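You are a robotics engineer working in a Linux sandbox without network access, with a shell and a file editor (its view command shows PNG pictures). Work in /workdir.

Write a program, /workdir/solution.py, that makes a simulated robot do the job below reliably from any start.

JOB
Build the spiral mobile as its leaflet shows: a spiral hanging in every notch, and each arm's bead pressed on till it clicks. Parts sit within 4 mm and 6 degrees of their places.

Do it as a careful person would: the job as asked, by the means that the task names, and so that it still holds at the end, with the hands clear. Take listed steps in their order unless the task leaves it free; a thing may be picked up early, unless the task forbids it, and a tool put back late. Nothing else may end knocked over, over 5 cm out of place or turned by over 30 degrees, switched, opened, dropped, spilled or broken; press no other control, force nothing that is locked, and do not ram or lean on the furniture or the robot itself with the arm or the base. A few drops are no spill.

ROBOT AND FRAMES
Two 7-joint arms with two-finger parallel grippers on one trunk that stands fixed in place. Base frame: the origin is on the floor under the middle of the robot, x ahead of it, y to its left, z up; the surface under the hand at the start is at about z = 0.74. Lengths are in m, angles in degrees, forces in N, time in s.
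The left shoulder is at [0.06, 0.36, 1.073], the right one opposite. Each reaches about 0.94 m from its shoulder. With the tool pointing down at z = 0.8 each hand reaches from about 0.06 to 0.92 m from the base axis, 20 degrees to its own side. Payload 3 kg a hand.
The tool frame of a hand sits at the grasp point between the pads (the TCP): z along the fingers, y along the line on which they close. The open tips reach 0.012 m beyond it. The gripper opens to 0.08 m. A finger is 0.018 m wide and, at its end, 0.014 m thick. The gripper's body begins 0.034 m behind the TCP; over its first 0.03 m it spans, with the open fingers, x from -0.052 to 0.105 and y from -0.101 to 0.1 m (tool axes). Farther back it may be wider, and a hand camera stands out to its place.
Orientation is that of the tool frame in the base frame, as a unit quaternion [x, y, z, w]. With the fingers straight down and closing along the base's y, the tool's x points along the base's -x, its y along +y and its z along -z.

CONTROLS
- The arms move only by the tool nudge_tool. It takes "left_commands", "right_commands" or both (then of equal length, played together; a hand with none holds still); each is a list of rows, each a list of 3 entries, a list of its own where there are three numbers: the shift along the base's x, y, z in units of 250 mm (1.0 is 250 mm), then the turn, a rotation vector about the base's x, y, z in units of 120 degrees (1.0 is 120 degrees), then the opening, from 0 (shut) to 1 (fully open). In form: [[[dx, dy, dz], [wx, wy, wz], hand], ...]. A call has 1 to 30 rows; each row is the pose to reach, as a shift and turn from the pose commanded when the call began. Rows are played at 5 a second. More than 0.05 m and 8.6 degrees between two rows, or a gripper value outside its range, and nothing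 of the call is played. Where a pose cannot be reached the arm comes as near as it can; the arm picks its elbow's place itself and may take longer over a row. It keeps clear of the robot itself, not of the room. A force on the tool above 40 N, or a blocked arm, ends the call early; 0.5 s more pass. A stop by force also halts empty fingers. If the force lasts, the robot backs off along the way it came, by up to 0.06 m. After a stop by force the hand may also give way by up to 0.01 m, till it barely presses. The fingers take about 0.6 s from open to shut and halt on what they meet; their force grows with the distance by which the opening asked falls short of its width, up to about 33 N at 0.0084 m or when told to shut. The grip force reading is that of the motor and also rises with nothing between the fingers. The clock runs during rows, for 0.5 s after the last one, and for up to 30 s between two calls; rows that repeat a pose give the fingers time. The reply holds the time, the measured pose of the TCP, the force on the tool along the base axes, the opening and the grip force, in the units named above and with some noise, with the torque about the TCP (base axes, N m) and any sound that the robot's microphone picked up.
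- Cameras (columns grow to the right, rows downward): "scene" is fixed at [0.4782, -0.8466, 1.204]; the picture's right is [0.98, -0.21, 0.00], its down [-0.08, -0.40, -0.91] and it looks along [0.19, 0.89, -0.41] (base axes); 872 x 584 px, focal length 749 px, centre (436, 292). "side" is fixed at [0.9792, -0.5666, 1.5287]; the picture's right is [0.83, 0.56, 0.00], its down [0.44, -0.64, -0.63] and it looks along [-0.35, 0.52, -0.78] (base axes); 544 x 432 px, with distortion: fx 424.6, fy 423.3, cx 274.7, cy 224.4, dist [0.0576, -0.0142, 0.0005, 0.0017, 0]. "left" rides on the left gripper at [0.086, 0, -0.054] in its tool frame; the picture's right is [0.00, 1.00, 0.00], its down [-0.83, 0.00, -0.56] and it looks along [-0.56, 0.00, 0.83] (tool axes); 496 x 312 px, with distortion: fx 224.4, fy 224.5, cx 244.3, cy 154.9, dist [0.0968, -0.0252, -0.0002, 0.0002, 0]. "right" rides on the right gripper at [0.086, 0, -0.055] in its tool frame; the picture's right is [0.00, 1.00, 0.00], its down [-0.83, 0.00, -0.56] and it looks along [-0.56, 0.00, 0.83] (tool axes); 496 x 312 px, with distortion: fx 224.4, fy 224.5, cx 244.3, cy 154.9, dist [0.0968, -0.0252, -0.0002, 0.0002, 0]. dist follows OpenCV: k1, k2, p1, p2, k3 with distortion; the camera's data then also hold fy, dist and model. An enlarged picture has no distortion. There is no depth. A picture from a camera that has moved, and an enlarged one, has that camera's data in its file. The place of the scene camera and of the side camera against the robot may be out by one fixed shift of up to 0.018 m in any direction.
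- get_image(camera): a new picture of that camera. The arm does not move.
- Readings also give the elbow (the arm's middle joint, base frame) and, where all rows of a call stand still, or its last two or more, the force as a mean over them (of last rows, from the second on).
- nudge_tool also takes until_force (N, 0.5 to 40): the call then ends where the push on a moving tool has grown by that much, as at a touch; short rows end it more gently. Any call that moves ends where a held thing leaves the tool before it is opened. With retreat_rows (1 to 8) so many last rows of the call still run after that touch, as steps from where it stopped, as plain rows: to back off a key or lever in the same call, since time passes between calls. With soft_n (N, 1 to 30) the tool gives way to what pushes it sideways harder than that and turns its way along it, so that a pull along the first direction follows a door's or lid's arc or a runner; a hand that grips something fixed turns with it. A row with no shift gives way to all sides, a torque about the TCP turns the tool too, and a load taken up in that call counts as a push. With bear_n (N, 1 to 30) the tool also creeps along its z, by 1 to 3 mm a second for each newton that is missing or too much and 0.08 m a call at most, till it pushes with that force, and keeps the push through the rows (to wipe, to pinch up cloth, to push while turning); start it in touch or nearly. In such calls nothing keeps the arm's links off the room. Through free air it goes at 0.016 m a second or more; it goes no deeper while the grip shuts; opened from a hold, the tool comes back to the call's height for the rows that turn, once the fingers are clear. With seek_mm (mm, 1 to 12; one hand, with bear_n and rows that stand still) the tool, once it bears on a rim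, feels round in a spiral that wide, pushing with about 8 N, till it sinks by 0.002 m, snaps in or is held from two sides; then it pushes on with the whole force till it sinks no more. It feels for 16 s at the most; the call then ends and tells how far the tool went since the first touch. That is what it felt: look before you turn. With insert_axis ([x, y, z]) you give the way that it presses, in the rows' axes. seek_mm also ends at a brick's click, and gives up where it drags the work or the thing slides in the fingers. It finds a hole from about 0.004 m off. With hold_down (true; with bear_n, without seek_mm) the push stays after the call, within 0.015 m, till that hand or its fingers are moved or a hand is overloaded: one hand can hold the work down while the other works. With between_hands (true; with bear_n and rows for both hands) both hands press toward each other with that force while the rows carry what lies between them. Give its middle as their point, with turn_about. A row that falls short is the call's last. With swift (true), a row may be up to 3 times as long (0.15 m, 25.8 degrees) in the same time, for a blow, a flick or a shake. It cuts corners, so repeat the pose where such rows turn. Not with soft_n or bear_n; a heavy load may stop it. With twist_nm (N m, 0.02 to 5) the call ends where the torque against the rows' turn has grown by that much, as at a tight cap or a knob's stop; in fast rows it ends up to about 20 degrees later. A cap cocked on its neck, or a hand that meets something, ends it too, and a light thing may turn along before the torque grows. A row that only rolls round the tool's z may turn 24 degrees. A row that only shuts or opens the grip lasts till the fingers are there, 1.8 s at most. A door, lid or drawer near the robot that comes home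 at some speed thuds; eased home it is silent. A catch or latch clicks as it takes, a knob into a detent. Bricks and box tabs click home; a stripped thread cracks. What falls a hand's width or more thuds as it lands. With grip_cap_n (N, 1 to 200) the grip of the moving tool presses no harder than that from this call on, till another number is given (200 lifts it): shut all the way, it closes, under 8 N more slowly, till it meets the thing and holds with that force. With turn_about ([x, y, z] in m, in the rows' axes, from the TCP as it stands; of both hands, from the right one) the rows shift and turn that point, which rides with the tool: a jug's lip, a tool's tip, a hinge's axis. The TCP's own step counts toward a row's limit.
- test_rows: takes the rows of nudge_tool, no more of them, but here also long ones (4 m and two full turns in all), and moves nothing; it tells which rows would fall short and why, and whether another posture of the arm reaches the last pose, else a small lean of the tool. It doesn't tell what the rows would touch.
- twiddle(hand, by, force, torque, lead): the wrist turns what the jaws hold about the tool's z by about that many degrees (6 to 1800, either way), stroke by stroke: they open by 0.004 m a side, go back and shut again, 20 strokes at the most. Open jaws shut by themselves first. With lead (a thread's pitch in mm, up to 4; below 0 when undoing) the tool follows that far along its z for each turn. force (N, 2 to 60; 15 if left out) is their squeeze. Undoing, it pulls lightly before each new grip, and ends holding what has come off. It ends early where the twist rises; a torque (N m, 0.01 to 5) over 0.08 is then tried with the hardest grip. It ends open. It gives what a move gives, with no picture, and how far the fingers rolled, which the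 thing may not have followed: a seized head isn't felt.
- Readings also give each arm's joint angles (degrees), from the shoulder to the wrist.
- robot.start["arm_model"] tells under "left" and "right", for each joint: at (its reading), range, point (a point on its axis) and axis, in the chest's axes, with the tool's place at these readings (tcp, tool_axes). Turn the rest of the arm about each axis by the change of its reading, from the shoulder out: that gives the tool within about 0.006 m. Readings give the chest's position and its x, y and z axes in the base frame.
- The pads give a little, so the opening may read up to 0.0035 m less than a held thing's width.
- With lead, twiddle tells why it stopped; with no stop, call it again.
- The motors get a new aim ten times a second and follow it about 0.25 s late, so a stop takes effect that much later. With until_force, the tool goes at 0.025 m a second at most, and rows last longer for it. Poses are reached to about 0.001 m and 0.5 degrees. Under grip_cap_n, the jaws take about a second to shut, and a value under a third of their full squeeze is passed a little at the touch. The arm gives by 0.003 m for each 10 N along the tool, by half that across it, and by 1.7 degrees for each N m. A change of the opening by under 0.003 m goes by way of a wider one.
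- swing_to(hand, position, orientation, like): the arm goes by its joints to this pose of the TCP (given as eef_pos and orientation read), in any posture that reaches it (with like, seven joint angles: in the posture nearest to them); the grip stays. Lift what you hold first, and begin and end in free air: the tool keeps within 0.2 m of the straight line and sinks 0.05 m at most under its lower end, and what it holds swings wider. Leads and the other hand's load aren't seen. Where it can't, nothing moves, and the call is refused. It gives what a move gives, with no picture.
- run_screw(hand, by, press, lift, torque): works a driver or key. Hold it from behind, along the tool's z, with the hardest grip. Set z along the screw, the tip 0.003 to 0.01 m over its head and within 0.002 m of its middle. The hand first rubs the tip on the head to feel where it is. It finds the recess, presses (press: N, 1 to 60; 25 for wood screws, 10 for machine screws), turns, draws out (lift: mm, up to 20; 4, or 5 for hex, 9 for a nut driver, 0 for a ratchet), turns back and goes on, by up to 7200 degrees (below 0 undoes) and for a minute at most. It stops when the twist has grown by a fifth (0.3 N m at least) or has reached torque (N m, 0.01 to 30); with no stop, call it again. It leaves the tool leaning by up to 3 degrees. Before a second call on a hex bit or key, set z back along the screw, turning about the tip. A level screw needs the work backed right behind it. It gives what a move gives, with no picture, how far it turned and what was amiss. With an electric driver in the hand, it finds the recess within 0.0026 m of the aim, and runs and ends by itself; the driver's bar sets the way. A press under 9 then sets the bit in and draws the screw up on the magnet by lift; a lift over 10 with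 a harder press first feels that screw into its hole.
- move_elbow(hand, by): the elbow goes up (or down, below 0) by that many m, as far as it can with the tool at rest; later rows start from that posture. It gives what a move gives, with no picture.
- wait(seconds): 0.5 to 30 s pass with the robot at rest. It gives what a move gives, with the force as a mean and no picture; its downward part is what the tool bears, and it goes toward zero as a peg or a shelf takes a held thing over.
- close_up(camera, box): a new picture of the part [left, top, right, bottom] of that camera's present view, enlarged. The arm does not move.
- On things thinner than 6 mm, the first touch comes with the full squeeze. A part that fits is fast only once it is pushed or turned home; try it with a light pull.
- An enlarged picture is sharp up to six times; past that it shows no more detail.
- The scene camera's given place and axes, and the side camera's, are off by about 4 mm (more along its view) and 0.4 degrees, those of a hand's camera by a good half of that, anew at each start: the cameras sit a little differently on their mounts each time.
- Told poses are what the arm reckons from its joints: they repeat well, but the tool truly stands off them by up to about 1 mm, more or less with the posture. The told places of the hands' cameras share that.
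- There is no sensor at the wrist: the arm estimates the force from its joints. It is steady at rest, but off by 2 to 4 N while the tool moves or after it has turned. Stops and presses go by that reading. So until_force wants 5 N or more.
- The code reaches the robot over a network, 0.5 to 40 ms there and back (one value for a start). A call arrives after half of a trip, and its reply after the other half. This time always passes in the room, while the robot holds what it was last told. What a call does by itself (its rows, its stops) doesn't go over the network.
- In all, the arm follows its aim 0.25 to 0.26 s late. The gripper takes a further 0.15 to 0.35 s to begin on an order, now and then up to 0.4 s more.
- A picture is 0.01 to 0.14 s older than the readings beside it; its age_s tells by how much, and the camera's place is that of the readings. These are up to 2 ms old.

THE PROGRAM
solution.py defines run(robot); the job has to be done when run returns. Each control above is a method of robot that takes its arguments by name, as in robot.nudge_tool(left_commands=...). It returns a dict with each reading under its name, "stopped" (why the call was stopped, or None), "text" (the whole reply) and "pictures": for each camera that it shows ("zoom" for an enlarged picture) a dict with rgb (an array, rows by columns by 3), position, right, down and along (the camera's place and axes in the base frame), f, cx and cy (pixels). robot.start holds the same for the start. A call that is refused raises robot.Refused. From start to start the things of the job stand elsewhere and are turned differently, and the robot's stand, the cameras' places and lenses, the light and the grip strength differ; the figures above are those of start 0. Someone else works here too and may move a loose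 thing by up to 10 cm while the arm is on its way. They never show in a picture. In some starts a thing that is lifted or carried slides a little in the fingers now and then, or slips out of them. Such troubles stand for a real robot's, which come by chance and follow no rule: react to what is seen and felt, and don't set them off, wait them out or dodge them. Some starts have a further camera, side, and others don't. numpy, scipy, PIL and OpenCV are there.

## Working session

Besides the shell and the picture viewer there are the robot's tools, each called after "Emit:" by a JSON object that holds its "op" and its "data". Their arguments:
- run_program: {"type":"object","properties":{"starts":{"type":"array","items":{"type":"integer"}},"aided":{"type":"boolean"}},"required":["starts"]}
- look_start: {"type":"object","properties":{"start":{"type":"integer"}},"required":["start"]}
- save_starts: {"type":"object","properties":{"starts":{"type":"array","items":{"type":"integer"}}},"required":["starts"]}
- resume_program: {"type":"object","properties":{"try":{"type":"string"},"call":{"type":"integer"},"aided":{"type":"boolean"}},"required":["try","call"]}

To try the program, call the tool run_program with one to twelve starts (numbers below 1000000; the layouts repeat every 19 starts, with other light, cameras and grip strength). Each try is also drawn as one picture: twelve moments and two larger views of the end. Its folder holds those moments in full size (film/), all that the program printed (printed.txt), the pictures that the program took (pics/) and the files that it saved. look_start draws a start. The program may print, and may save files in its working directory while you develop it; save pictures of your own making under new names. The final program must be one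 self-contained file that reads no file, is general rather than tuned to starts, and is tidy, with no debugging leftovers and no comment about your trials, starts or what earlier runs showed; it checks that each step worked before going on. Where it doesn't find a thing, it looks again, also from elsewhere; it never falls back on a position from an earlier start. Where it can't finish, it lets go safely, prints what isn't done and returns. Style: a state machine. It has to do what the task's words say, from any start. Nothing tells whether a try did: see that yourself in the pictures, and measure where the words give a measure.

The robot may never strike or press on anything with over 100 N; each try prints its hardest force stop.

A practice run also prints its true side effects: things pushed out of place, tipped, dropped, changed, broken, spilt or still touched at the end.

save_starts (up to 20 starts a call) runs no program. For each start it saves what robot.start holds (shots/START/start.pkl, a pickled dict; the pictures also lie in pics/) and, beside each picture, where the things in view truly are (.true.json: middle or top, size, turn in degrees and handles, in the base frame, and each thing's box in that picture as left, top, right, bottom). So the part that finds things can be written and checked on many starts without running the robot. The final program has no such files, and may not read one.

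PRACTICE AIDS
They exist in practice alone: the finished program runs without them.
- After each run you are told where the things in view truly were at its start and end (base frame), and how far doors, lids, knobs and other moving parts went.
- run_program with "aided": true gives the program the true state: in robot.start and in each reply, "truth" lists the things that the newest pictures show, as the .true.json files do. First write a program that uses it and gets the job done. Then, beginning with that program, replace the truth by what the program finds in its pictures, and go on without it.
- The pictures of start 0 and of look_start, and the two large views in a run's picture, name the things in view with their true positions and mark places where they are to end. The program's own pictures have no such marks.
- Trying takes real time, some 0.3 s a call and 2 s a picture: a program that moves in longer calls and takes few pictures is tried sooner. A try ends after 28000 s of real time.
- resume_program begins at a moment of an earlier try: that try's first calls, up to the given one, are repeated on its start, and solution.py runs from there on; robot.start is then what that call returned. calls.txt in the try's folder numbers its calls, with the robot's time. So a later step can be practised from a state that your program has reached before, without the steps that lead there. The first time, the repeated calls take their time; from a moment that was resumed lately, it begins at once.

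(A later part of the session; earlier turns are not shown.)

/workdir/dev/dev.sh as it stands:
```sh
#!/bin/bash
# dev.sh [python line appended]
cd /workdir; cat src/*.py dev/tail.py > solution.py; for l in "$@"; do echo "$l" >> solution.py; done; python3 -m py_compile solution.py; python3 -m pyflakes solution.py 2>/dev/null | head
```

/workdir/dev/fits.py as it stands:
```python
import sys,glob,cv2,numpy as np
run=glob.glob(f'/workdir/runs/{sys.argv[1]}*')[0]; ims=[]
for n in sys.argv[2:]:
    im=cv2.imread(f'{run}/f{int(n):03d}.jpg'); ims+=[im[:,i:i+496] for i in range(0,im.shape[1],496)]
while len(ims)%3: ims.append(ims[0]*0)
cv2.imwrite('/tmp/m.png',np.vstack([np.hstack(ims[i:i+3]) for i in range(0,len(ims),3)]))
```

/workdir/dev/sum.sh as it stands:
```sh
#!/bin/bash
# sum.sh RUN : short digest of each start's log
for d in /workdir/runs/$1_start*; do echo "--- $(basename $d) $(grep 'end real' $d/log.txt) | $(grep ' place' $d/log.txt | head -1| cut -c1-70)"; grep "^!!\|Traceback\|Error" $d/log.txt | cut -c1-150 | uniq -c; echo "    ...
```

View /workdir/runs/038_start76/film.png

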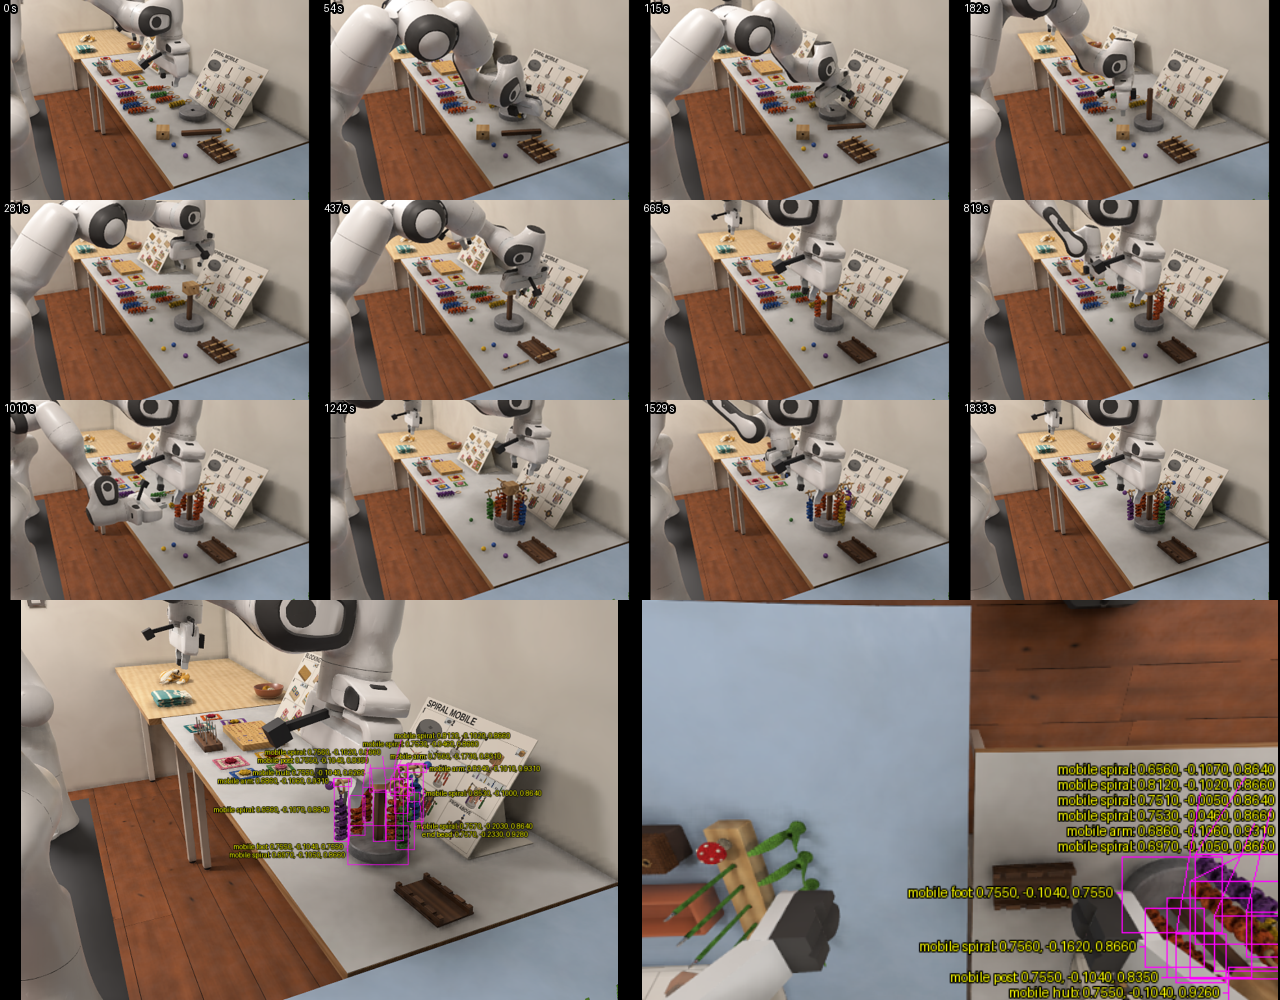

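```bash
cd /workdir && python3 dev/fits.py 038_start76 26 27 31 32; cat dev/tail.py | head -120
```

```text
# ======================= dev logging (not part of the final program)
import time as _time, traceback as _tb, sys as _sys, os as _os, pickle as _pk
np.set_printoptions(precision=4, suppress=True, linewidth=220)
_D = dict(n=0, pic=0, truth=[], t0=_time.time(), link=None)
def log(*a):
    with open('log.txt', 'a') as f: _print(*a, file=f)
_print = print
def print(*a):
    _print(*a); log('!!', *a)
    if _sys.exc_info()[1] is not None and not isinstance(_sys.exc_info()[1], Trouble): log(_tb.format_exc())
def _where():
    return '<'.join([f.name for f in _tb.extract_stack()[:-2] if f.name not in ('call','play','run','<module>','wrapped','__exit__','_call','_fit_pose','fit_bead','fitted','<listcomp>','<genexpr>','_checked','checked') and 'solution' in f.filename][::-1][:4])
_call0 = Link.call
def _call(self, control, **k):
    _D['link'] = self
    r = _call0(self, control, **k); _D['n'] += 1
    if r.get('truth'): _D['truth'] = r['truth']
    if control not in ('close_up', 'get_image'):
        h = k.get('hand') or ('left' if 'left_commands' in k else 'right')
        extra = [l for l in r['text'].split('\n') if l and not l.startswith(('left_','right_','time','chest','left joints','right joints','stops so','stopped in'))]
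        log(f"[{_D['n']}] t={r['time']:.0f} {control[:5]} {h[0]} {_where()} p={r[h+'_eef_pos']} F={r[h+'_force']} o={r[h+'_opening']} q={[round(a) for a in r[h+'_joint angles']]} {(r['stopped'] or '')[:90]} {[e[:150] for e in extra] or ''}")
    return r
Link.call = _call
_ck0 = Hand.checked
def _checked(self, *a):
    try: return _ck0(self, *a)
    except Slip as e: log('!! SLIP', e, _where(), self.pose.p); raise
Hand.checked = _checked
def _draw(view, rows):
    im = (np.clip(view.rgb / np.percentile(view.rgb, 99.5), 0, 1) ** 0.7 * 255).astype('u1')[..., ::-1].copy()
    for r, col in rows:
        for u in view.project(r[:, :3]): cv2.circle(im, tuple(int(a) for a in np.clip(u, -99, 2000) * 16), 13, col, -1, cv2.LINE_AA, 4)
    return im
_fit0 = fit_pose
def _fit_pose(outline, guess, shift, angle, views, hidden=None, pivot=None):
    pose, support = _fit0(outline, guess, shift, angle, views, hidden, pivot)
    w = _where()
    if 'find_' not in w.split('<')[0]:
        _D['pic'] += 1; ims = []
        for v in views:
            r = placed(outline, pose, pose)(np.zeros(6), v)
            keep = (r[:, 15] > 0) & v.shows(r[:, :3]) & ~screened(r[:, :3], v.pose.p, v.screens if hidden is None else np.vstack([v.screens, hidden]))
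            ims.append(_draw(v, [(r[keep], (0, 255, 0))])[:312, :496])
        im = np.hstack([cv2.copyMakeBorder(i, 0, 312 - i.shape[0], 0, 496 - i.shape[1], 0) for i in ims])
        t = f"{_D['pic']} {w.split('<')[0]} {support:.2f}"
        cv2.putText(im, t, (3, 13), 0, 0.5, (0, 0, 0), 3); cv2.putText(im, t, (3, 13), 0, 0.5, (0, 255, 255), 1)
        cv2.imwrite(f"f{_D['pic']:03d}.jpg", im, [1, 88])
        d = (pivot or guess).inverse(); a, b = d * guess, d * pose
        near = sorted(_D['truth'], key=lambda t: min(norm(np.array(t['centre']) - pose(o)) for o in ((0,0,0),(0.06,0,0),(-0.0565,0,0),(0,0,-.015))))[:1]
        tr = ''
        for t in near:
            k = t['name'].split()[-1]; mid = pose({'arm': (0.0605,0,0), 'spiral': (-0.0565,0,0), 'foot': (0,0,-.015)}.get(k, (0,0,0)))
            tr = f"| true {k} err={np.round((mid - t['centre']) * 1000, 1)} yaw={t['yaw']} tilt={t['tilt']}"
        log(f"   fit {_D['pic']} {w} sup={support:.2f} p={pose.p} yaw={pose.yaw:.1f} d={np.round((b.p - a.p) * 1000, 1)} r={np.round(turn_of(b.R @ a.R.T), 1)} {tr}")
        if _os.environ.get('KEEP') or KEEP: _pk.dump(dict(views=[dict(rgb=v.rgb.astype('f2'), p=v.pose.p, R=v.pose.R, f=v.f, c=v.centre, covered=v.covered, screens=v.screens) for v in views], guess=(guess.p, guess.R), pose=(pose.p, pose.R), pivot=pivot and (pivot.p, pivot.R), hidden=hidden, shift=shift, angle=angle, where=w, truth=_D['truth']), open(f"k{_D['pic']:03d}.pkl", 'wb'))
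    return pose, support
fit_pose = _fit_pose
_fb0 = fit_bead
def fit_bead(bead, shift, views, pivot=None):
    global _fit0
    r = _fb0(bead, shift, views, pivot); keep = _fit0; _fit0 = lambda *a: r
    try: return _fit_pose(bead.outline, bead.pose, shift, 0, views, None, pivot)
    finally: _fit0 = keep
KEEP = False
def _wrap(cls, name):
    f = getattr(cls, name)
    def wrapped(self, *a, **k):
        log(f"== {name} {[getattr(x, 'name', x) for x in a if not callable(x) and not isinstance(x, list)]} real={_time.time() - _D['t0']:.0f}")
        try: r = f(self, *a, **k)
        except Trouble as e:
            log('   trouble in', name, e); raise
        if name == 'survey':
            log('   place', self.place, 'foot', self.mobile.foot.p, self.mobile.foot.yaw, 'leaflet', self.world.leaflet and self.world.leaflet.pose.p)
            for t in self.world.things: log('     ', t.name, t.middle, round(t.pose.yaw), round(t.merit, 2))
            for h in self.hands: log('   mount', h.mount.p * 1000, turn_of(h.mount.R), h.white)
            _pk.dump(dict(things=[(t.kind, t.pose.p, t.pose.R, t.colour, t.merit) for t in self.world.things], foot=(self.mobile.foot.p, self.mobile.foot.R), leaflet=self.world.leaflet and (self.world.leaflet.pose.p, self.world.leaflet.pose.R), bare=self.world.floor.bare, place=self.place), open('world.pkl', 'wb'))
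        if name == 'find_ring':
            log('   ring off', r and f"{(a[0].inverse()(r.pose(X * RING_R))[0] - NOTCH[a[2]]) * 1000:.1f}/{wrap(azimuth_of(r.pose.R[:, 2]) - a[0].yaw, 180):.0f}")
        if name == 'press_bead' and SIDE_VIEW: _side(self, self.mobile.arm(a[0])(X * 0.03), 'bead')
        if name in ('press_bead', 'hang_outer', 'hang_inner', 'check_arm') and _D['truth']: _state(self, name)
        if name == STOP_AFTER: raise SystemExit
        return r
    setattr(cls, name, wrapped)
STOP_AFTER = None; SIDE_VIEW = False
def _state(self, name):
    self.left.link.call('get_image', camera='scene'); T = _D['truth']
    hub = [t for t in T if 'hub' in t['name']]
    if not hub: return
    c = np.array(hub[0]['centre']); out = []
    for a in sorted([t for t in T if t['name'].endswith('arm') and t['centre'][2] > 0.9], key=lambda t: wrap(azimuth_of(t['centre'] - c) + 225) ):
        d = np.array(a['centre']) - c; u = heading(azimuth_of(d))
        rs = sorted([((np.array(t['centre']) - c) @ u, wrap(t['yaw'] - a['yaw'], 180)) for t in T if 'spiral' in t['name'] and t['centre'][2] > 0.8 and unit((t['centre'] - c) * [1, 1, 0]) @ u > 0.9])
        out.append(f"az{azimuth_of(d):.0f} r{d @ u * 1000:.0f} " + ' '.join(f'{r * 1000:.0f}/{y:+.0f}' for r, y in rs))
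    log('   STATE', name, ' | '.join(out))
def _side(self, p, text):
    link = self.left.link; c = link.robot.start['pictures']['scene']; v = View(c, camera_of(c)); u = v.project(np.array(p)); w, h = v.size / 12
    im = link.call('close_up', camera='scene', box=[float(x) for x in (u[0] - w, u[1] - h, u[0] + w, u[1] + h)])['pictures']['zoom']['rgb'][..., ::-1].copy()
    cv2.putText(im, text, (3, 25), 0, 0.9, (0, 0, 255), 2); cv2.imwrite(f"side{_D['pic']:03d}.jpg", im)
for _n in ('survey', 'clear', 'set_post', 'set_hub', 'fit_arm', 'hang_inner', 'hang_outer', 'press_bead', 'finish', 'turn_to', 'seat_arm', 'relay', 'take', 'put_back', 'find_ring', 'let_go', 'roll', 'drag', 'search', 'true_arm', 'check_arm', 'thread'): _wrap(Builder, _n)
def _pack(v): return dict(rgb=v.rgb.astype('f2'), p=v.pose.p, R=v.pose.R, f=v.f, c=v.centre, covered=v.covered, screens=v.screens, tool=(v.tool.p, v.tool.R))
_ff0 = find_fallen
def find_fallen(views, part, possible):
    found = list(_ff0(views, part, possible)); _D['pic'] += 1
    ims = [_draw(v, [(placed(t.outline, t.pose, t.pose)(np.zeros(6), v)[::2], (0, 255, 0)) for t in found])[:312, :496] for v in views[:3]]
    im = np.hstack([cv2.copyMakeBorder(i, 0, 312 - i.shape[0], 0, 496 - i.shape[1], 0) for i in ims]); t = f"{_D['pic']} examine {part.name}"
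    cv2.putText(im, t, (3, 13), 0, 0.5, (0, 0, 0), 3); cv2.putText(im, t, (3, 13), 0, 0.5, (0, 255, 255), 1); cv2.imwrite(f"f{_D['pic']:03d}.jpg", im, [1, 88])
    _pk.dump(dict(views=[_pack(v) for v in views], truth=_D['truth'], name=part.name, at=views[0].on_level(views[0].size / 2, TABLE + .01)), open(f"ex{_D['pic']:03d}.pkl", 'wb'))
    out = []
    for t in found:
        tr = [x for x in _D['truth'] if x['name'].split()[-1] == part.kind and norm(t.middle - x['centre']) < 0.015]
        out.append(f"{np.round(t.middle, 3)} yaw={t.pose.yaw:.0f} askew={askew(t.kind, t.pose.R[2]):.0f}" + (f" roll={roll_of(t):.0f}" if t.kind == 'spiral' else '') + (f" err={np.round((t.middle - tr[0]['centre']) * 1000).astype(int)} tilt={tr[0]['tilt']}" if tr else ''))
    log(f"   EXAM {_D['pic']} {part.name} views={len(views)}:", ' | '.join(out))
    return found
_run0 = run
def run(robot):
    try: _run0(robot)
    except SystemExit: pass
    except Exception: log(_tb.format_exc()); _print(_tb.format_exc()[-600:])
```

View /tmp/m.png

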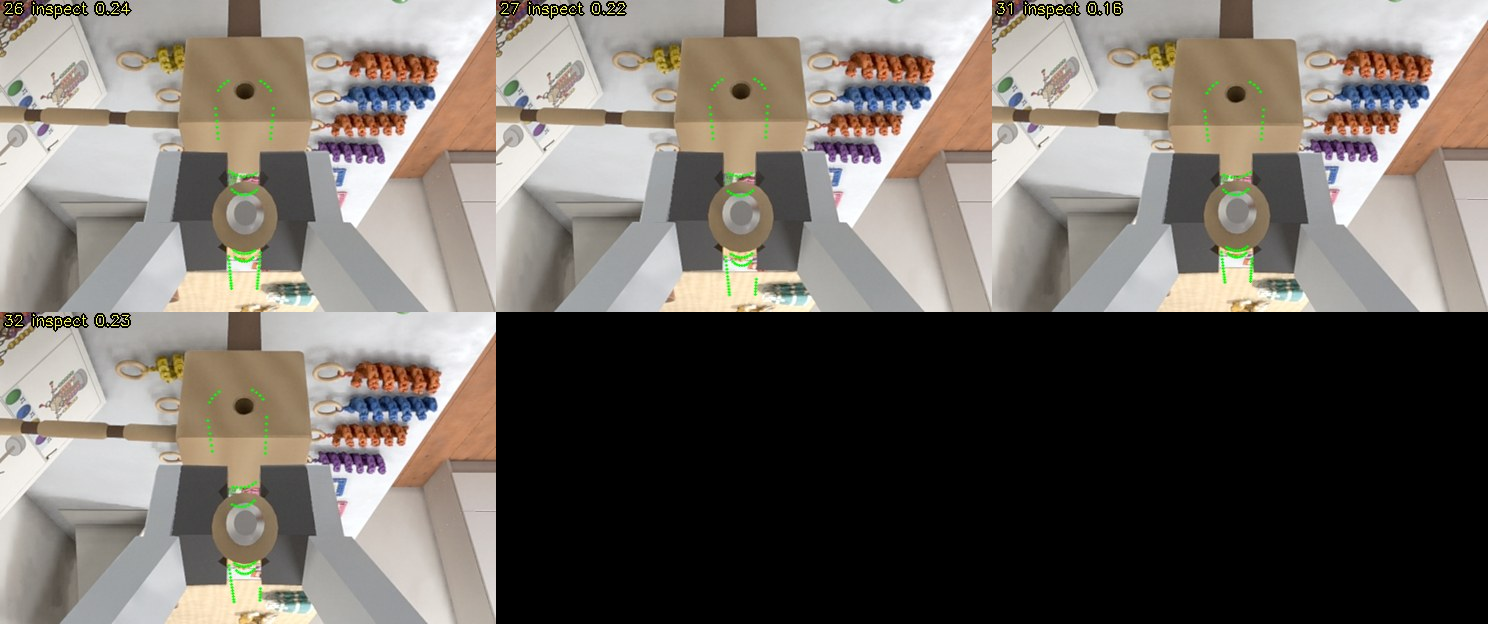

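```bash
cd /workdir && grep -n "fit 2[3-9] \|fit 3[0-6] \|^!!" runs/038_start76/log.txt | cut -c1-220 | head -30
```

```text
71:!! Trouble with the post in the foot: the fingers missed the post.
198:   fit 23 fit_hub<view_hub<turn_to<fetch sup=0.97 p=[ 0.7563 -0.106   0.9262] yaw=0.4 d=[0.5 0.5 0.2] r=[-0.3 -0.1 -0.3] 
202:   fit 24 close_in<take<fetch<fit_arm sup=0.98 p=[ 0.6935 -0.3202  0.76  ] yaw=3.6 d=[0.3 0.4 0. ] r=[ 0.  0. -0.] 
215:   fit 25 fit_hub<fit_arm sup=0.57 p=[ 0.7562 -0.106   0.9261] yaw=0.2 d=[-0.1 -0.1 -0.1] r=[ 0.6 -0.4 -0.2] 
217:   fit 26 inspect<fit_arm sup=0.24 p=[ 0.7573 -0.2564  1.0031] yaw=90.1 d=[0.6 0.1 1.8] r=[-0.  -2.2  0.2] 
218:   fit 27 inspect<fit_arm sup=0.22 p=[ 0.7576 -0.2566  1.0027] yaw=90.6 d=[ 0.8 -0.3  2.1] r=[-0.  -3.2 -0.3] 
228:!! Trouble with the arms in the hub: the arm didn't sit right in the fingers.
240:   fit 29 close_in<take<fetch<fit_arm sup=0.98 p=[ 0.697  -0.32    0.7597] yaw=3.3 d=[ 0.1 -0.5  0. ] r=[0. 0. 0.] 
253:   fit 30 fit_hub<fit_arm sup=0.54 p=[ 0.7562 -0.1058  0.926 ] yaw=0.3 d=[ 0.   0.3 -0.1] r=[-0.1  0.2  0.1] 
255:   fit 31 inspect<fit_arm sup=0.16 p=[ 0.7571 -0.2574  1.0011] yaw=90.6 d=[ 0.8 -0.3  1.1] r=[-0.  -1.1 -0.4] 
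256:   fit 32 inspect<fit_arm sup=0.23 p=[ 0.7579 -0.2577  1.0005] yaw=91.2 d=[ 1.3 -1.1  1.6] r=[ 0.  -2.4 -1. ] 
267:!! Trouble with the arms in the hub: the arm didn't sit right in the fingers.
280:   fit 34 close_in<take<fetch<fit_arm sup=0.98 p=[ 0.6965 -0.3558  0.7596] yaw=3.6 d=[-0.3 -0.2  0. ] r=[-0. -0. -0.] 
293:   fit 35 fit_hub<fit_arm sup=0.48 p=[ 0.7564 -0.106   0.9261] yaw=0.4 d=[ 0.2 -0.2  0.1] r=[-0.1  0.2  0.1] 
295:   fit 36 inspect<fit_arm sup=0.59 p=[ 0.7559 -0.2562  1.0039] yaw=90.3 d=[-0.5 -0.1  0.1] r=[-0.  -0.6 -0.1] 
576:!! SLIP the orange spiral slipped out of the left hand step<go<leaving<take [0.6188 0.2541 0.8034]
579:!! Trouble with the inner spirals: the orange spiral slipped out of the left hand.
672:!! SLIP the orange spiral slipped out of the left hand step<go<leaving<take [0.8188 0.3387 0.804 ]
675:!! Trouble with the inner spirals: the orange spiral slipped out of the left hand.
810:!! SLIP the green spiral slipped out of the left hand glide<cross_to<travel<travel [0.6687 0.1685 0.9212]
812:!! Trouble with the outer spirals: the green spiral slipped out of the left hand.
1304:!! The mobile is built.
```

```bash
cd /workdir && python3 dev/fits.py 038_start76 24 25 30 35 36 && sed -n 199,228p runs/038_start76/log.txt | cut -c1-210
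```

```text
== take ['right', 'arm', True] real=225
[183] t=284 swing r swing_to<swing<cross_to<travel p=[0.7827, -0.1941, 1.0702] F=[2.9, 0.8, -0.7] o=0.08 q=[6, 26, 8, 88, -5, 49, -33]  
[184] t=286 swing r swing_to<swing<cross_to<travel p=[0.7436, -0.3169, 0.8718] F=[1.4, 0.6, -0.3] o=0.08 q=[4, 33, 0, 108, 0, 24, 0]  
   fit 24 close_in<take<fetch<fit_arm sup=0.98 p=[ 0.6935 -0.3202  0.76  ] yaw=3.6 d=[0.3 0.4 0. ] r=[ 0.  0. -0.] 
[187] t=288 nudge r grip<take<fetch<fit_arm p=[0.7437, -0.3167, 0.8719] F=[2.3, 1.1, 0.3] o=0.0236 q=[4, 33, 0, 108, 0, 24, 0]  
[188] t=289 nudge r step<go<take<fetch p=[0.744, -0.3164, 0.8235] F=[2.1, -1.4, -0.5] o=0.0236 q=[4, 38, 0, 107, 0, 20, 0]  
[189] t=292 nudge r step<go<take<fetch p=[0.7438, -0.3174, 0.7622] F=[-1.3, 2.0, 1.1] o=0.0236 q=[3, 46, 0, 104, 0, 15, 0]  
[190] t=293 nudge r grip<take<fetch<fit_arm p=[0.7438, -0.3174, 0.7621] F=[-0.9, 2.3, 1.3] o=0.0068 q=[3, 46, 0, 104, 0, 15, 0]  
[191] t=294 nudge r step<go<leaving<take p=[0.7441, -0.3171, 0.8119] F=[-2.2, 0.8, -0.7] o=0.0068 q=[3, 40, 0, 106, 0, 19, 0]  
[192] t=298 nudge r step<travel<travel<fit_arm p=[0.7442, -0.317, 1.0125] F=[-2.2, 2.4, 0.6] o=0.0068 q=[3, 20, 0, 105, 0, 40, 0]  
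[193] t=300 nudge r glide<cross_to<travel<travel p=[0.7519, -0.2534, 1.0092] F=[-1.0, 0.5, 1.2] o=0.0068 q=[-3, 26, 12, 94, 3, 52, -46]  
[194] t=301 swing r swing_to<glide<cross_to<travel p=[0.7516, -0.2522, 1.0087] F=[-1.6, 0.4, 1.3] o=0.0068 q=[6, 26, 2, 94, 8, 53, -50]  
[195] t=304 nudge r glide<cross_to<travel<travel p=[0.7575, -0.2068, 1.0062] F=[0.4, -2.8, -0.1] o=0.0068 q=[0, 32, 11, 84, 10, 62, -85]  
[196] t=305 swing r swing_to<glide<cross_to<travel p=[0.7571, -0.206, 1.0066] F=[1.7, -2.3, 0.2] o=0.0068 q=[6, 32, 4, 84, 14, 63, -87]  
[197] t=306 nudge r step<go<fit_arm p=[0.712, -0.2069, 1.0066] F=[0.2, -1.7, 1.2] o=0.0068 q=[6, 24, 5, 97, 15, 58, -88]  
[199] t=307 nudge r step<go<fit_arm p=[0.8026, -0.2066, 1.0065] F=[0.9, -0.9, -0.8] o=0.0068 q=[7, 42, 3, 68, 14, 69, -86]  
   fit 25 fit_hub<fit_arm sup=0.57 p=[ 0.7562 -0.106   0.9261] yaw=0.2 d=[-0.1 -0.1 -0.1] r=[ 0.6 -0.4 -0.2] 
[201] t=308 nudge r step<go<fit_arm p=[0.7573, -0.206, 1.0072] F=[1.0, 0.6, 0.9] o=0.0068 q=[7, 32, 3, 84, 15, 63, -87]  
   fit 26 inspect<fit_arm sup=0.24 p=[ 0.7573 -0.2564  1.0031] yaw=90.1 d=[0.6 0.1 1.8] r=[-0.  -2.2  0.2] 
   fit 27 inspect<fit_arm sup=0.22 p=[ 0.7576 -0.2566  1.0027] yaw=90.6 d=[ 0.8 -0.3  2.1] r=[-0.  -3.2 -0.3] 
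== put_back ['right'] real=247
[203] t=312 nudge r glide<cross_to<travel<travel p=[0.7535, -0.2377, 0.9691] F=[-0.2, 0.7, 1.0] o=0.0068 q=[15, 29, -7, 96, 12, 47, -41]  
[204] t=313 swing r swing_to<glide<cross_to<travel p=[0.7531, -0.2372, 0.9686] F=[-0.7, 0.8, 0.5] o=0.0068 q=[7, 28, 2, 97, 6, 46, -37]  
[205] t=315 nudge r glide<cross_to<travel<travel p=[0.7442, -0.3177, 0.8719] F=[-1.4, 1.3, -0.7] o=0.0068 q=[11, 33, -8, 108, 8, 24, -5]  
[206] t=316 swing r swing_to<glide<cross_to<travel p=[0.7437, -0.3174, 0.8719] F=[-2.3, 1.7, 0.5] o=0.0068 q=[4, 33, 0, 108, 0, 25, 0]  
[207] t=321 nudge r step<go<lay_down<put_back p=[0.7444, -0.3171, 0.768] F=[0.6, -1.5, -0.1] o=0.0068 q=[4, 46, 0, 105, 1, 14, 0] stopped in row 5 (right hand): the force on the tool changed by as much as was a
[208] t=322 nudge r grip<lay_down<put_back<inspect p=[0.7439, -0.3168, 0.7679] F=[1.1, -1.9, -1.9] o=0.0238 q=[3, 45, 0, 105, 1, 15, 0]  
[209] t=325 nudge r step<go<leaving<lay_down p=[0.7432, -0.3178, 0.8718] F=[0.9, -1.1, -1.5] o=0.0238 q=[4, 33, 0, 108, 1, 24, 0]  
   trouble in fit_arm the arm didn't sit right in the fingers
!! Trouble with the arms in the hub: the arm didn't sit right in the fingers.
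```

View /tmp/m.png

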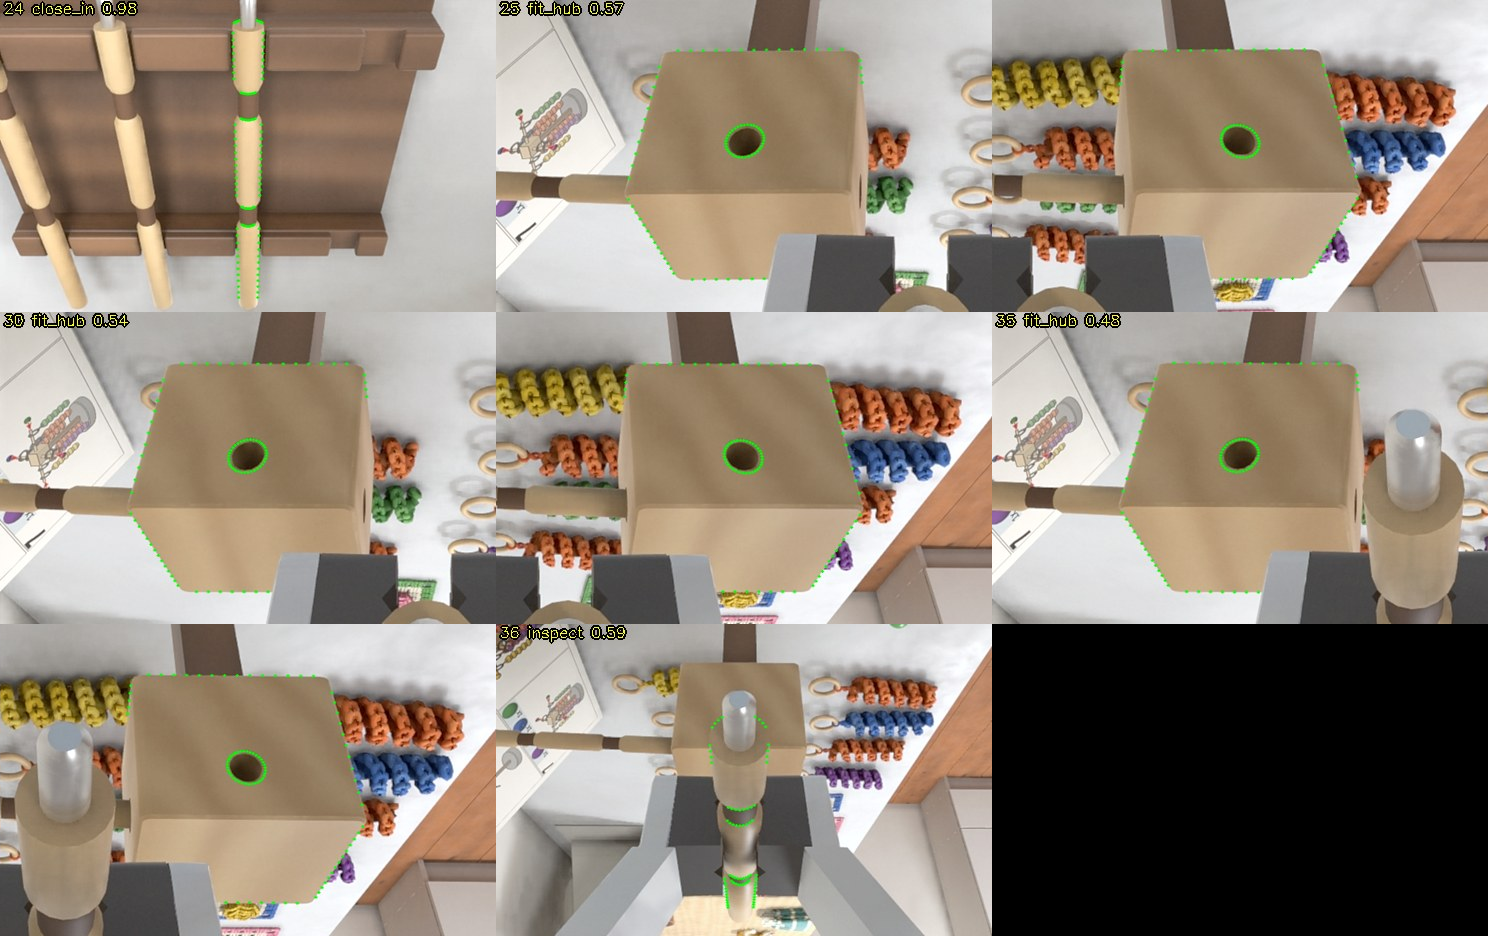

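```bash
cd /workdir && dev/sum.sh 038 | cut -c1-200 | grep -e '^---' ; nproc; dev/dev.sh
```

```text
--- 038_start65 end real 1560 calls 1115 cpu 160 |    place [0.66 0.04 0.77] foot [0.7676 0.0877 0.77  ] -0.3423029908336
--- 038_start67 end real 1381 calls 1013 cpu 129 |    place [ 0.73 -0.06  0.77] foot [ 0.791  -0.0479  0.77  ] -1.5088024
--- 038_start76 end real 1499 calls 1214 cpu 111 |    place [ 0.75 -0.11  0.77] foot [ 0.8231 -0.0313  0.77  ] 1.93013774
--- 038_start78 end real 1476 calls 1063 cpu 146 |    place [ 0.72 -0.04  0.77] foot [0.7731 0.0363 0.77  ] 5.25141134239
2
```

Emit:
{"op": "run_program", "data": {"starts": [60,62,63,64,66,68]}}

```text
start 60: the program ran to its end; ended at 1437 s after 985 calls; force stops 0; side effects: none; picture: runs/039_start60/film.png
truly, at the start (base frame, m): mobile foot middle [0.632, 0.024, 0.755], turned 100.0 degrees; mobile post middle [0.651, -0.119, 0.749], turned -111.0 degrees; mobile hub middle [0.495, -0.155, 0.762], turned 123.0 degrees; mobile arm middle [0.685, -0.224, 0.76], turned -76.0 degrees; mobile spiral middle [0.498, 0.151, 0.754], turned -82.0 degrees; mobile spiral middle [0.711, 0.299, 0.754], turned -86.0 degrees; mobile arm middle [0.693, -0.259, 0.76], turned -76.0 degrees; mobile spiral middle [0.689, 0.234, 0.754], turned -83.0 degrees; mobile spiral middle [0.493, 0.24, 0.754], turned -98.0 degrees; mobile arm middle [0.702, -0.294, 0.76], turned -76.0 degrees; mobile spiral middle [0.506, 0.315, 0.754], turned -88.0 degrees; mobile spiral middle [0.689, 0.154, 0.754], turned -89.0 degrees; mobile arm middle [0.711, -0.329, 0.76], turned -76.0 degrees; mobile spiral middle [0.745, 0.376, 0.754], turned -74.0 degrees; mobile spiral middle [0.542, 0.405, 0.754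], turned -66.0 degrees; end bead middle [0.776, -0.087, 0.749], turned -46.0 degrees
truly, at the end (base frame, m): mobile foot middle [0.666, -0.048, 0.755], turned 87.0 degrees; mobile post middle [0.666, -0.048, 0.835], turned -92.0 degrees; mobile hub middle [0.666, -0.048, 0.926], turned 89.0 degrees; mobile arm middle [0.664, -0.117, 0.931], turned -3.0 degrees; mobile spiral middle [0.664, -0.106, 0.866], turned -2.0 degrees; mobile spiral middle [0.663, -0.146, 0.864], turned -3.0 degrees; mobile arm middle [0.597, -0.048, 0.931], turned -90.0 degrees; mobile spiral middle [0.608, -0.048, 0.866], turned -90.0 degrees; mobile spiral middle [0.765, -0.049, 0.864], turned 90.0 degrees; mobile arm middle [0.666, 0.02, 0.931], turned 180.0 degrees; mobile spiral middle [0.666, 0.009, 0.866], turned -179.0 degrees; mobile spiral middle [0.665, 0.049, 0.864], turned 180.0 degrees; mobile arm middle [0.734, -0.049, 0.931], turned 89.0 degrees; mobile spiral middle [0.723, -0.049, 0.866], turned 89.0 degrees; mobile spiral middle [0.568, -0.048, 0.864], turned -90.0 degrees; end bead middle [0.662, -0.177, 0.928], turned 178.0 degrees
The mobile is built.

start 62: the program ran to its end; ended at 1572 s after 1061 calls; force stops 0; side effects: none; picture: runs/039_start62/film.png
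truly, at the start (base frame, m): mobile foot middle [0.687, 0.073, 0.755], turned 177.0 degrees; mobile post middle [0.587, -0.067, 0.749], turned -97.0 degrees; mobile hub middle [0.863, -0.275, 0.762], turned -102.0 degrees; mobile arm middle [0.574, -0.17, 0.76], turned -58.0 degrees; mobile spiral middle [0.534, 0.213, 0.754], turned -83.0 degrees; mobile spiral middle [0.692, 0.348, 0.754], turned -90.0 degrees; mobile arm middle [0.592, -0.2, 0.76], turned -58.0 degrees; mobile spiral middle [0.701, 0.297, 0.754], turned -91.0 degrees; mobile spiral middle [0.508, 0.289, 0.754], turned -85.0 degrees; mobile arm middle [0.611, -0.231, 0.76], turned -58.0 degrees; mobile spiral middle [0.503, 0.358, 0.754], turned -91.0 degrees; mobile spiral middle [0.699, 0.22, 0.754], turned -90.0 degrees; mobile arm middle [0.63, -0.262, 0.76], turned -58.0 degrees; mobile spiral middle [0.745, 0.43, 0.754], turned -74.0 degrees; mobile spiral middle [0.509, 0.433, 0.754], turned -90.0 degrees; end bead middle [0.559, 0.061, 0.749], turned -104.0 degrees
truly, at the end (base frame, m): mobile foot middle [0.648, -0.015, 0.755], turned 178.0 degrees; mobile post middle [0.648, -0.015, 0.835], turned 179.0 degrees; mobile hub middle [0.648, -0.015, 0.926], turned -90.0 degrees; mobile arm middle [0.647, -0.084, 0.931], turned -3.0 degrees; mobile spiral middle [0.647, -0.073, 0.866], turned -2.0 degrees; mobile spiral middle [0.646, -0.113, 0.864], turned -2.0 degrees; mobile arm middle [0.58, -0.016, 0.931], turned -90.0 degrees; mobile spiral middle [0.707, -0.015, 0.866], turned 91.0 degrees; mobile spiral middle [0.748, -0.014, 0.864], turned 92.0 degrees; mobile arm middle [0.649, 0.053, 0.931], turned 178.0 degrees; mobile spiral middle [0.591, -0.016, 0.866], turned -90.0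 degrees; mobile spiral middle [0.65, 0.082, 0.864], turned 178.0 degrees; mobile arm middle [0.717, -0.014, 0.931], turned 91.0 degrees; mobile spiral middle [0.649, 0.042, 0.866], turned 179.0 degrees; mobile spiral middle [0.55, -0.016, 0.864], turned -89.0 degrees; end bead middle [0.644, -0.144, 0.928], turned 2.0 degrees
The mobile is built.

start 63: the program ran to its end; ended at 1638 s after 1099 calls; force stops 0; side effects: none; picture: runs/039_start63/film.png
truly, at the start (base frame, m): mobile foot middle [0.605, 0.137, 0.755], turned -98.0 degrees; mobile post middle [0.694, -0.008, 0.749], turned -71.0 degrees; mobile hub middle [0.477, -0.209, 0.762], turned -112.0 degrees; mobile arm middle [0.658, -0.114, 0.76], turned -95.0 degrees; mobile spiral middle [0.495, 0.258, 0.754], turned -89.0 degrees; mobile spiral middle [0.737, 0.4, 0.754], turned -98.0 degrees; mobile arm middle [0.654, -0.15, 0.76], turned -95.0 degrees; mobile spiral middle [0.699, 0.336, 0.754], turned -90.0 degrees; mobile spiral middle [0.512, 0.329, 0.754], turned -85.0 degrees; mobile arm middle [0.651, -0.186, 0.76], turned -95.0 degrees; mobile spiral middle [0.56, 0.394, 0.754], turned -89.0 degrees; mobile spiral middle [0.716, 0.283, 0.754], turned -89.0 degrees; mobile arm middle [0.648, -0.222, 0.76], turned -95.0 degrees; mobile spiral middle [0.732, 0.509, 0.754], turned -99.0 degrees; mobile spiral middle [0.548, 0.469, 0.754], turned -74.0 degrees; end bead middle [0.744, 0.135, 0.749], turned -168.0 degrees
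truly, at the end (base frame, m): mobile foot middle [0.636, 0.077, 0.755], turned -92.0 degrees; mobile post middle [0.636, 0.077, 0.835], turned 179.0 degrees; mobile hub middle [0.636, 0.078, 0.926], turned -91.0 degrees; mobile arm middle [0.637, 0.009, 0.931], turned 0.0 degrees; mobile spiral middle [0.636, 0.02, 0.866], turned 0.0 degrees; mobile spiral middle [0.637, -0.02, 0.864], turned 1.0 degrees; mobile arm middle [0.568, 0.078, 0.931], turned -91.0 degrees; mobile spiral middle [0.578, 0.078, 0.866], turned -90.0 degrees; mobile spiral middle [0.736, 0.079, 0.864], turned 91.0 degrees; mobile arm middle [0.636, 0.146, 0.931], turned 180.0 degrees; mobile spiral middle [0.695, 0.078, 0.866], turned 91.0 degrees; mobile spiral middle [0.636, 0.176, 0.864], turned -180.0 degrees; mobile arm middle [0.705, 0.078, 0.931], turned 90.0 degrees; mobile spiral middle [0.636, 0.136, 0.866], turned -180.0 degrees; mobile spiral middle [0.538, 0.078, 0.864], turned -89.0 degrees; end bead middle [0.637, -0.051, 0.928], turned 4.0 degrees
The mobile is built.

start 64: the program ran to its end; ended at 1976 s after 1238 calls; force stops 0; side effects: none; picture: runs/039_start64/film.png
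truly, at the start (base frame, m): mobile foot middle [0.728, 0.04, 0.755], turned 90.0 degrees; mobile post middle [0.668, -0.059, 0.749], turned -92.0 degrees; mobile hub middle [0.459, -0.192, 0.762], turned 30.0 degrees; mobile arm middle [0.77, -0.126, 0.76], turned -65.0 degrees; mobile spiral middle [0.497, 0.159, 0.754], turned -92.0 degrees; mobile spiral middle [0.707, 0.353, 0.754], turned -93.0 degrees; mobile arm middle [0.785, -0.158, 0.76], turned -65.0 degrees; mobile spiral middle [0.724, 0.29, 0.754], turned -92.0 degrees; mobile spiral middle [0.503, 0.263, 0.754], turned -112.0 degrees; mobile arm middle [0.8, -0.191, 0.76], turned -65.0 degrees; mobile spiral middle [0.511, 0.352, 0.754], turned -96.0 degrees; mobile spiral middle [0.697, 0.167, 0.754], turned -98.0 degrees; mobile arm middle [0.816, -0.224, 0.76], turned -65.0 degrees; mobile spiral middle [0.709, 0.461, 0.754], turned -83.0 degrees; mobile spiral middle [0.525, 0.455, 0.754], turned -80.0 degrees; end bead middle [0.513, 0.005, 0.749], turned -144.0 degrees
truly, at the end (base frame, m): mobile foot middle [0.612, -0.009, 0.755], turned 89.0 degrees; mobile post middle [0.612, -0.009, 0.835], turned 89.0 degrees; mobile hub middle [0.612, -0.009, 0.926], turned 0.0 degrees; mobile arm middle [0.613, -0.078, 0.931], turned 0.0 degrees; mobile spiral middle [0.612, -0.067, 0.866], turned 1.0 degrees; mobile spiral middle [0.613, -0.108, 0.864], turned 0.0 degrees; mobile arm middle [0.543, -0.011, 0.931], turned -89.0 degrees; mobile spiral middle [0.553, -0.01, 0.866], turned -90.0 degrees; mobile spiral middle [0.711, -0.007, 0.864], turned 91.0 degrees; mobile arm middle [0.612, 0.06, 0.931], turned 179.0 degrees; mobile spiral middle [0.612, 0.049, 0.866], turned 179.0 degrees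; mobile spiral middle [0.611, 0.089, 0.864], turned 179.0 degrees; mobile arm middle [0.681, -0.008, 0.931], turned 91.0 degrees; mobile spiral middle [0.671, -0.008, 0.866], turned 91.0 degrees; mobile spiral middle [0.513, -0.012, 0.864], turned -90.0 degrees; end bead middle [0.614, -0.138, 0.928], turned -178.0 degrees
Trouble with the post in the foot: the post isn't where it was seen.
Trouble with the post in the foot: the post didn't sit right in the fingers.
Trouble with the post in the foot: the post doesn't go home.
Trouble with the post in the foot: the post didn't sit right in the fingers.
Trouble with the post in the foot: the fingers missed the post.
The mobile is built.

start 66: the program ran to its end; ended at 1964 s after 1244 calls; force stops 0; side effects: none; picture: runs/039_start66/film.png
truly, at the start (base frame, m): mobile foot middle [0.673, 0.0, 0.755], turned -78.0 degrees; mobile post middle [0.657, -0.197, 0.749], turned -90.0 degrees; mobile hub middle [0.504, -0.305, 0.762], turned 156.0 degrees; mobile arm middle [0.662, -0.242, 0.76], turned -86.0 degrees; mobile spiral middle [0.533, 0.125, 0.754], turned -85.0 degrees; mobile spiral middle [0.691, 0.249, 0.754], turned -94.0 degrees; mobile arm middle [0.665, -0.278, 0.76], turned -86.0 degrees; mobile spiral middle [0.703, 0.18, 0.754], turned -86.0 degrees; mobile spiral middle [0.518, 0.195, 0.754], turned -89.0 degrees; mobile arm middle [0.667, -0.314, 0.76], turned -86.0 degrees; mobile spiral middle [0.493, 0.256, 0.754], turned -86.0 degrees; mobile spiral middle [0.699, 0.12, 0.754], turned -90.0 degrees; mobile arm middle [0.67, -0.35, 0.76], turned -86.0 degrees; mobile spiral middle [0.687, 0.335, 0.754], turned -95.0 degrees; mobile spiral middle [0.511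, 0.356, 0.754], turned -117.0 degrees; end bead middle [0.478, -0.399, 0.749], turned -167.0 degrees
truly, at the end (base frame, m): mobile foot middle [0.644, -0.069, 0.755], turned -91.0 degrees; mobile post middle [0.644, -0.069, 0.835], turned -180.0 degrees; mobile hub middle [0.644, -0.069, 0.926], turned -179.0 degrees; mobile arm middle [0.646, -0.137, 0.931], turned 0.0 degrees; mobile spiral middle [0.646, -0.127, 0.866], turned 2.0 degrees; mobile spiral middle [0.646, -0.166, 0.864], turned 1.0 degrees; mobile arm middle [0.576, -0.071, 0.931], turned -88.0 degrees; mobile spiral middle [0.587, -0.071, 0.866], turned -87.0 degrees; mobile spiral middle [0.743, -0.066, 0.864], turned 91.0 degrees; mobile arm middle [0.642, 0.0, 0.931], turned -178.0 degrees; mobile spiral middle [0.642, -0.011, 0.866], turned -177.0 degrees; mobile spiral middle [0.641, 0.03, 0.864], turned -177.0 degrees; mobile arm middle [0.713, -0.067, 0.931], turned 91.0 degrees; mobile spiral middle [0.701, -0.067, 0.866], turned 91.0 degrees; mobile spiral middle [0.546, -0.073, 0.864], turned -87.0 degrees; end bead middle [0.647, -0.198, 0.928], turned -178.0 degrees
Trouble with the post in the foot: the post isn't where it was seen.
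Trouble with the post in the foot: the post slipped out of the right hand.
Trouble with the outer spirals: the blue spiral slipped out of the left hand.
Trouble with the beads: the green bead slipped out of the right hand.
The mobile is built.

start 68: the program ran to its end; ended at 2061 s after 1380 calls; force stops 0; side effects: none; picture: runs/039_start68/film.png
truly, at the start (base frame, m): mobile foot middle [0.702, 0.075, 0.755], turned -3.0 degrees; mobile post middle [0.629, -0.09, 0.749], turned -96.0 degrees; mobile hub middle [0.486, -0.158, 0.762], turned 171.0 degrees; mobile arm middle [0.66, -0.177, 0.76], turned -61.0 degrees; mobile spiral middle [0.531, 0.146, 0.754], turned -86.0 degrees; mobile spiral middle [0.702, 0.356, 0.754], turned -90.0 degrees; mobile arm middle [0.678, -0.208, 0.76], turned -61.0 degrees; mobile spiral middle [0.705, 0.282, 0.754], turned -95.0 degrees; mobile spiral middle [0.508, 0.222, 0.754], turned -93.0 degrees; mobile arm middle [0.696, -0.24, 0.76], turned -61.0 degrees; mobile spiral middle [0.51, 0.307, 0.754], turned -71.0 degrees; mobile spiral middle [0.673, 0.213, 0.754], turned -92.0 degrees; mobile arm middle [0.713, -0.271, 0.76], turned -61.0 degrees; mobile spiral middle [0.777, 0.413, 0.754], turned -87.0 degrees; mobile spiral middle [0.58, 0.455, 0.754], turned -91.0 degrees; end bead middle [0.554, 0.09, 0.749], turned -153.0 degrees
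truly, at the end (base frame, m): mobile foot middle [0.667, -0.005, 0.755], turned -1.0 degrees; mobile post middle [0.667, -0.005, 0.835], turned 180.0 degrees; mobile hub middle [0.667, -0.005, 0.926], turned -179.0 degrees; mobile arm middle [0.667, -0.073, 0.931], turned 0.0 degrees; mobile spiral middle [0.667, -0.063, 0.866], turned 2.0 degrees; mobile spiral middle [0.668, -0.103, 0.864], turned 1.0 degrees; mobile arm middle [0.598, -0.006, 0.931], turned -90.0 degrees; mobile spiral middle [0.609, -0.006, 0.866], turned -89.0 degrees; mobile spiral middle [0.766, -0.001, 0.864], turned 93.0 degrees; mobile arm middle [0.666, 0.064, 0.931], turned 180.0 degrees; mobile spiral middle [0.666, 0.053, 0.866], turned -180.0 degrees; mobile spiral middle [0.666, 0.095, 0.864], turned -180.0 degrees; mobile arm middle [0.735, -0.002, 0.931], turned 92.0 degrees; mobile spiral middle [0.724, -0.003, 0.866], turned 93.0 degrees; mobile spiral middle [0.568, -0.006, 0.864], turned -89.0 degrees; end bead middle [0.668, -0.134, 0.928], turned 0.0 degrees
Trouble with the post in the foot: the post isn't where it was seen.
Trouble with the inner spirals: the orange spiral slipped out of the left hand.
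Trouble with the inner spirals: something lies where the orange spiral was to go.
Trouble with the inner spirals: something lies where the orange spiral was to go.
Trouble with the inner spirals: something lies where the orange spiral was to go.
While letting go: something lies where the orange spiral was to go.
While letting go: something lies where the orange spiral was to go.
While letting go: something lies where the orange spiral was to go.
Trouble with the inner spirals: something lies where the orange spiral was to go.
Trouble with the inner spirals: something lies where the orange spiral was to go.
Trouble with the inner spirals: something lies where the orange spiral was to go.
Trouble with the beads: the blue bead slipped out of the left hand.
The mobile is built.
```

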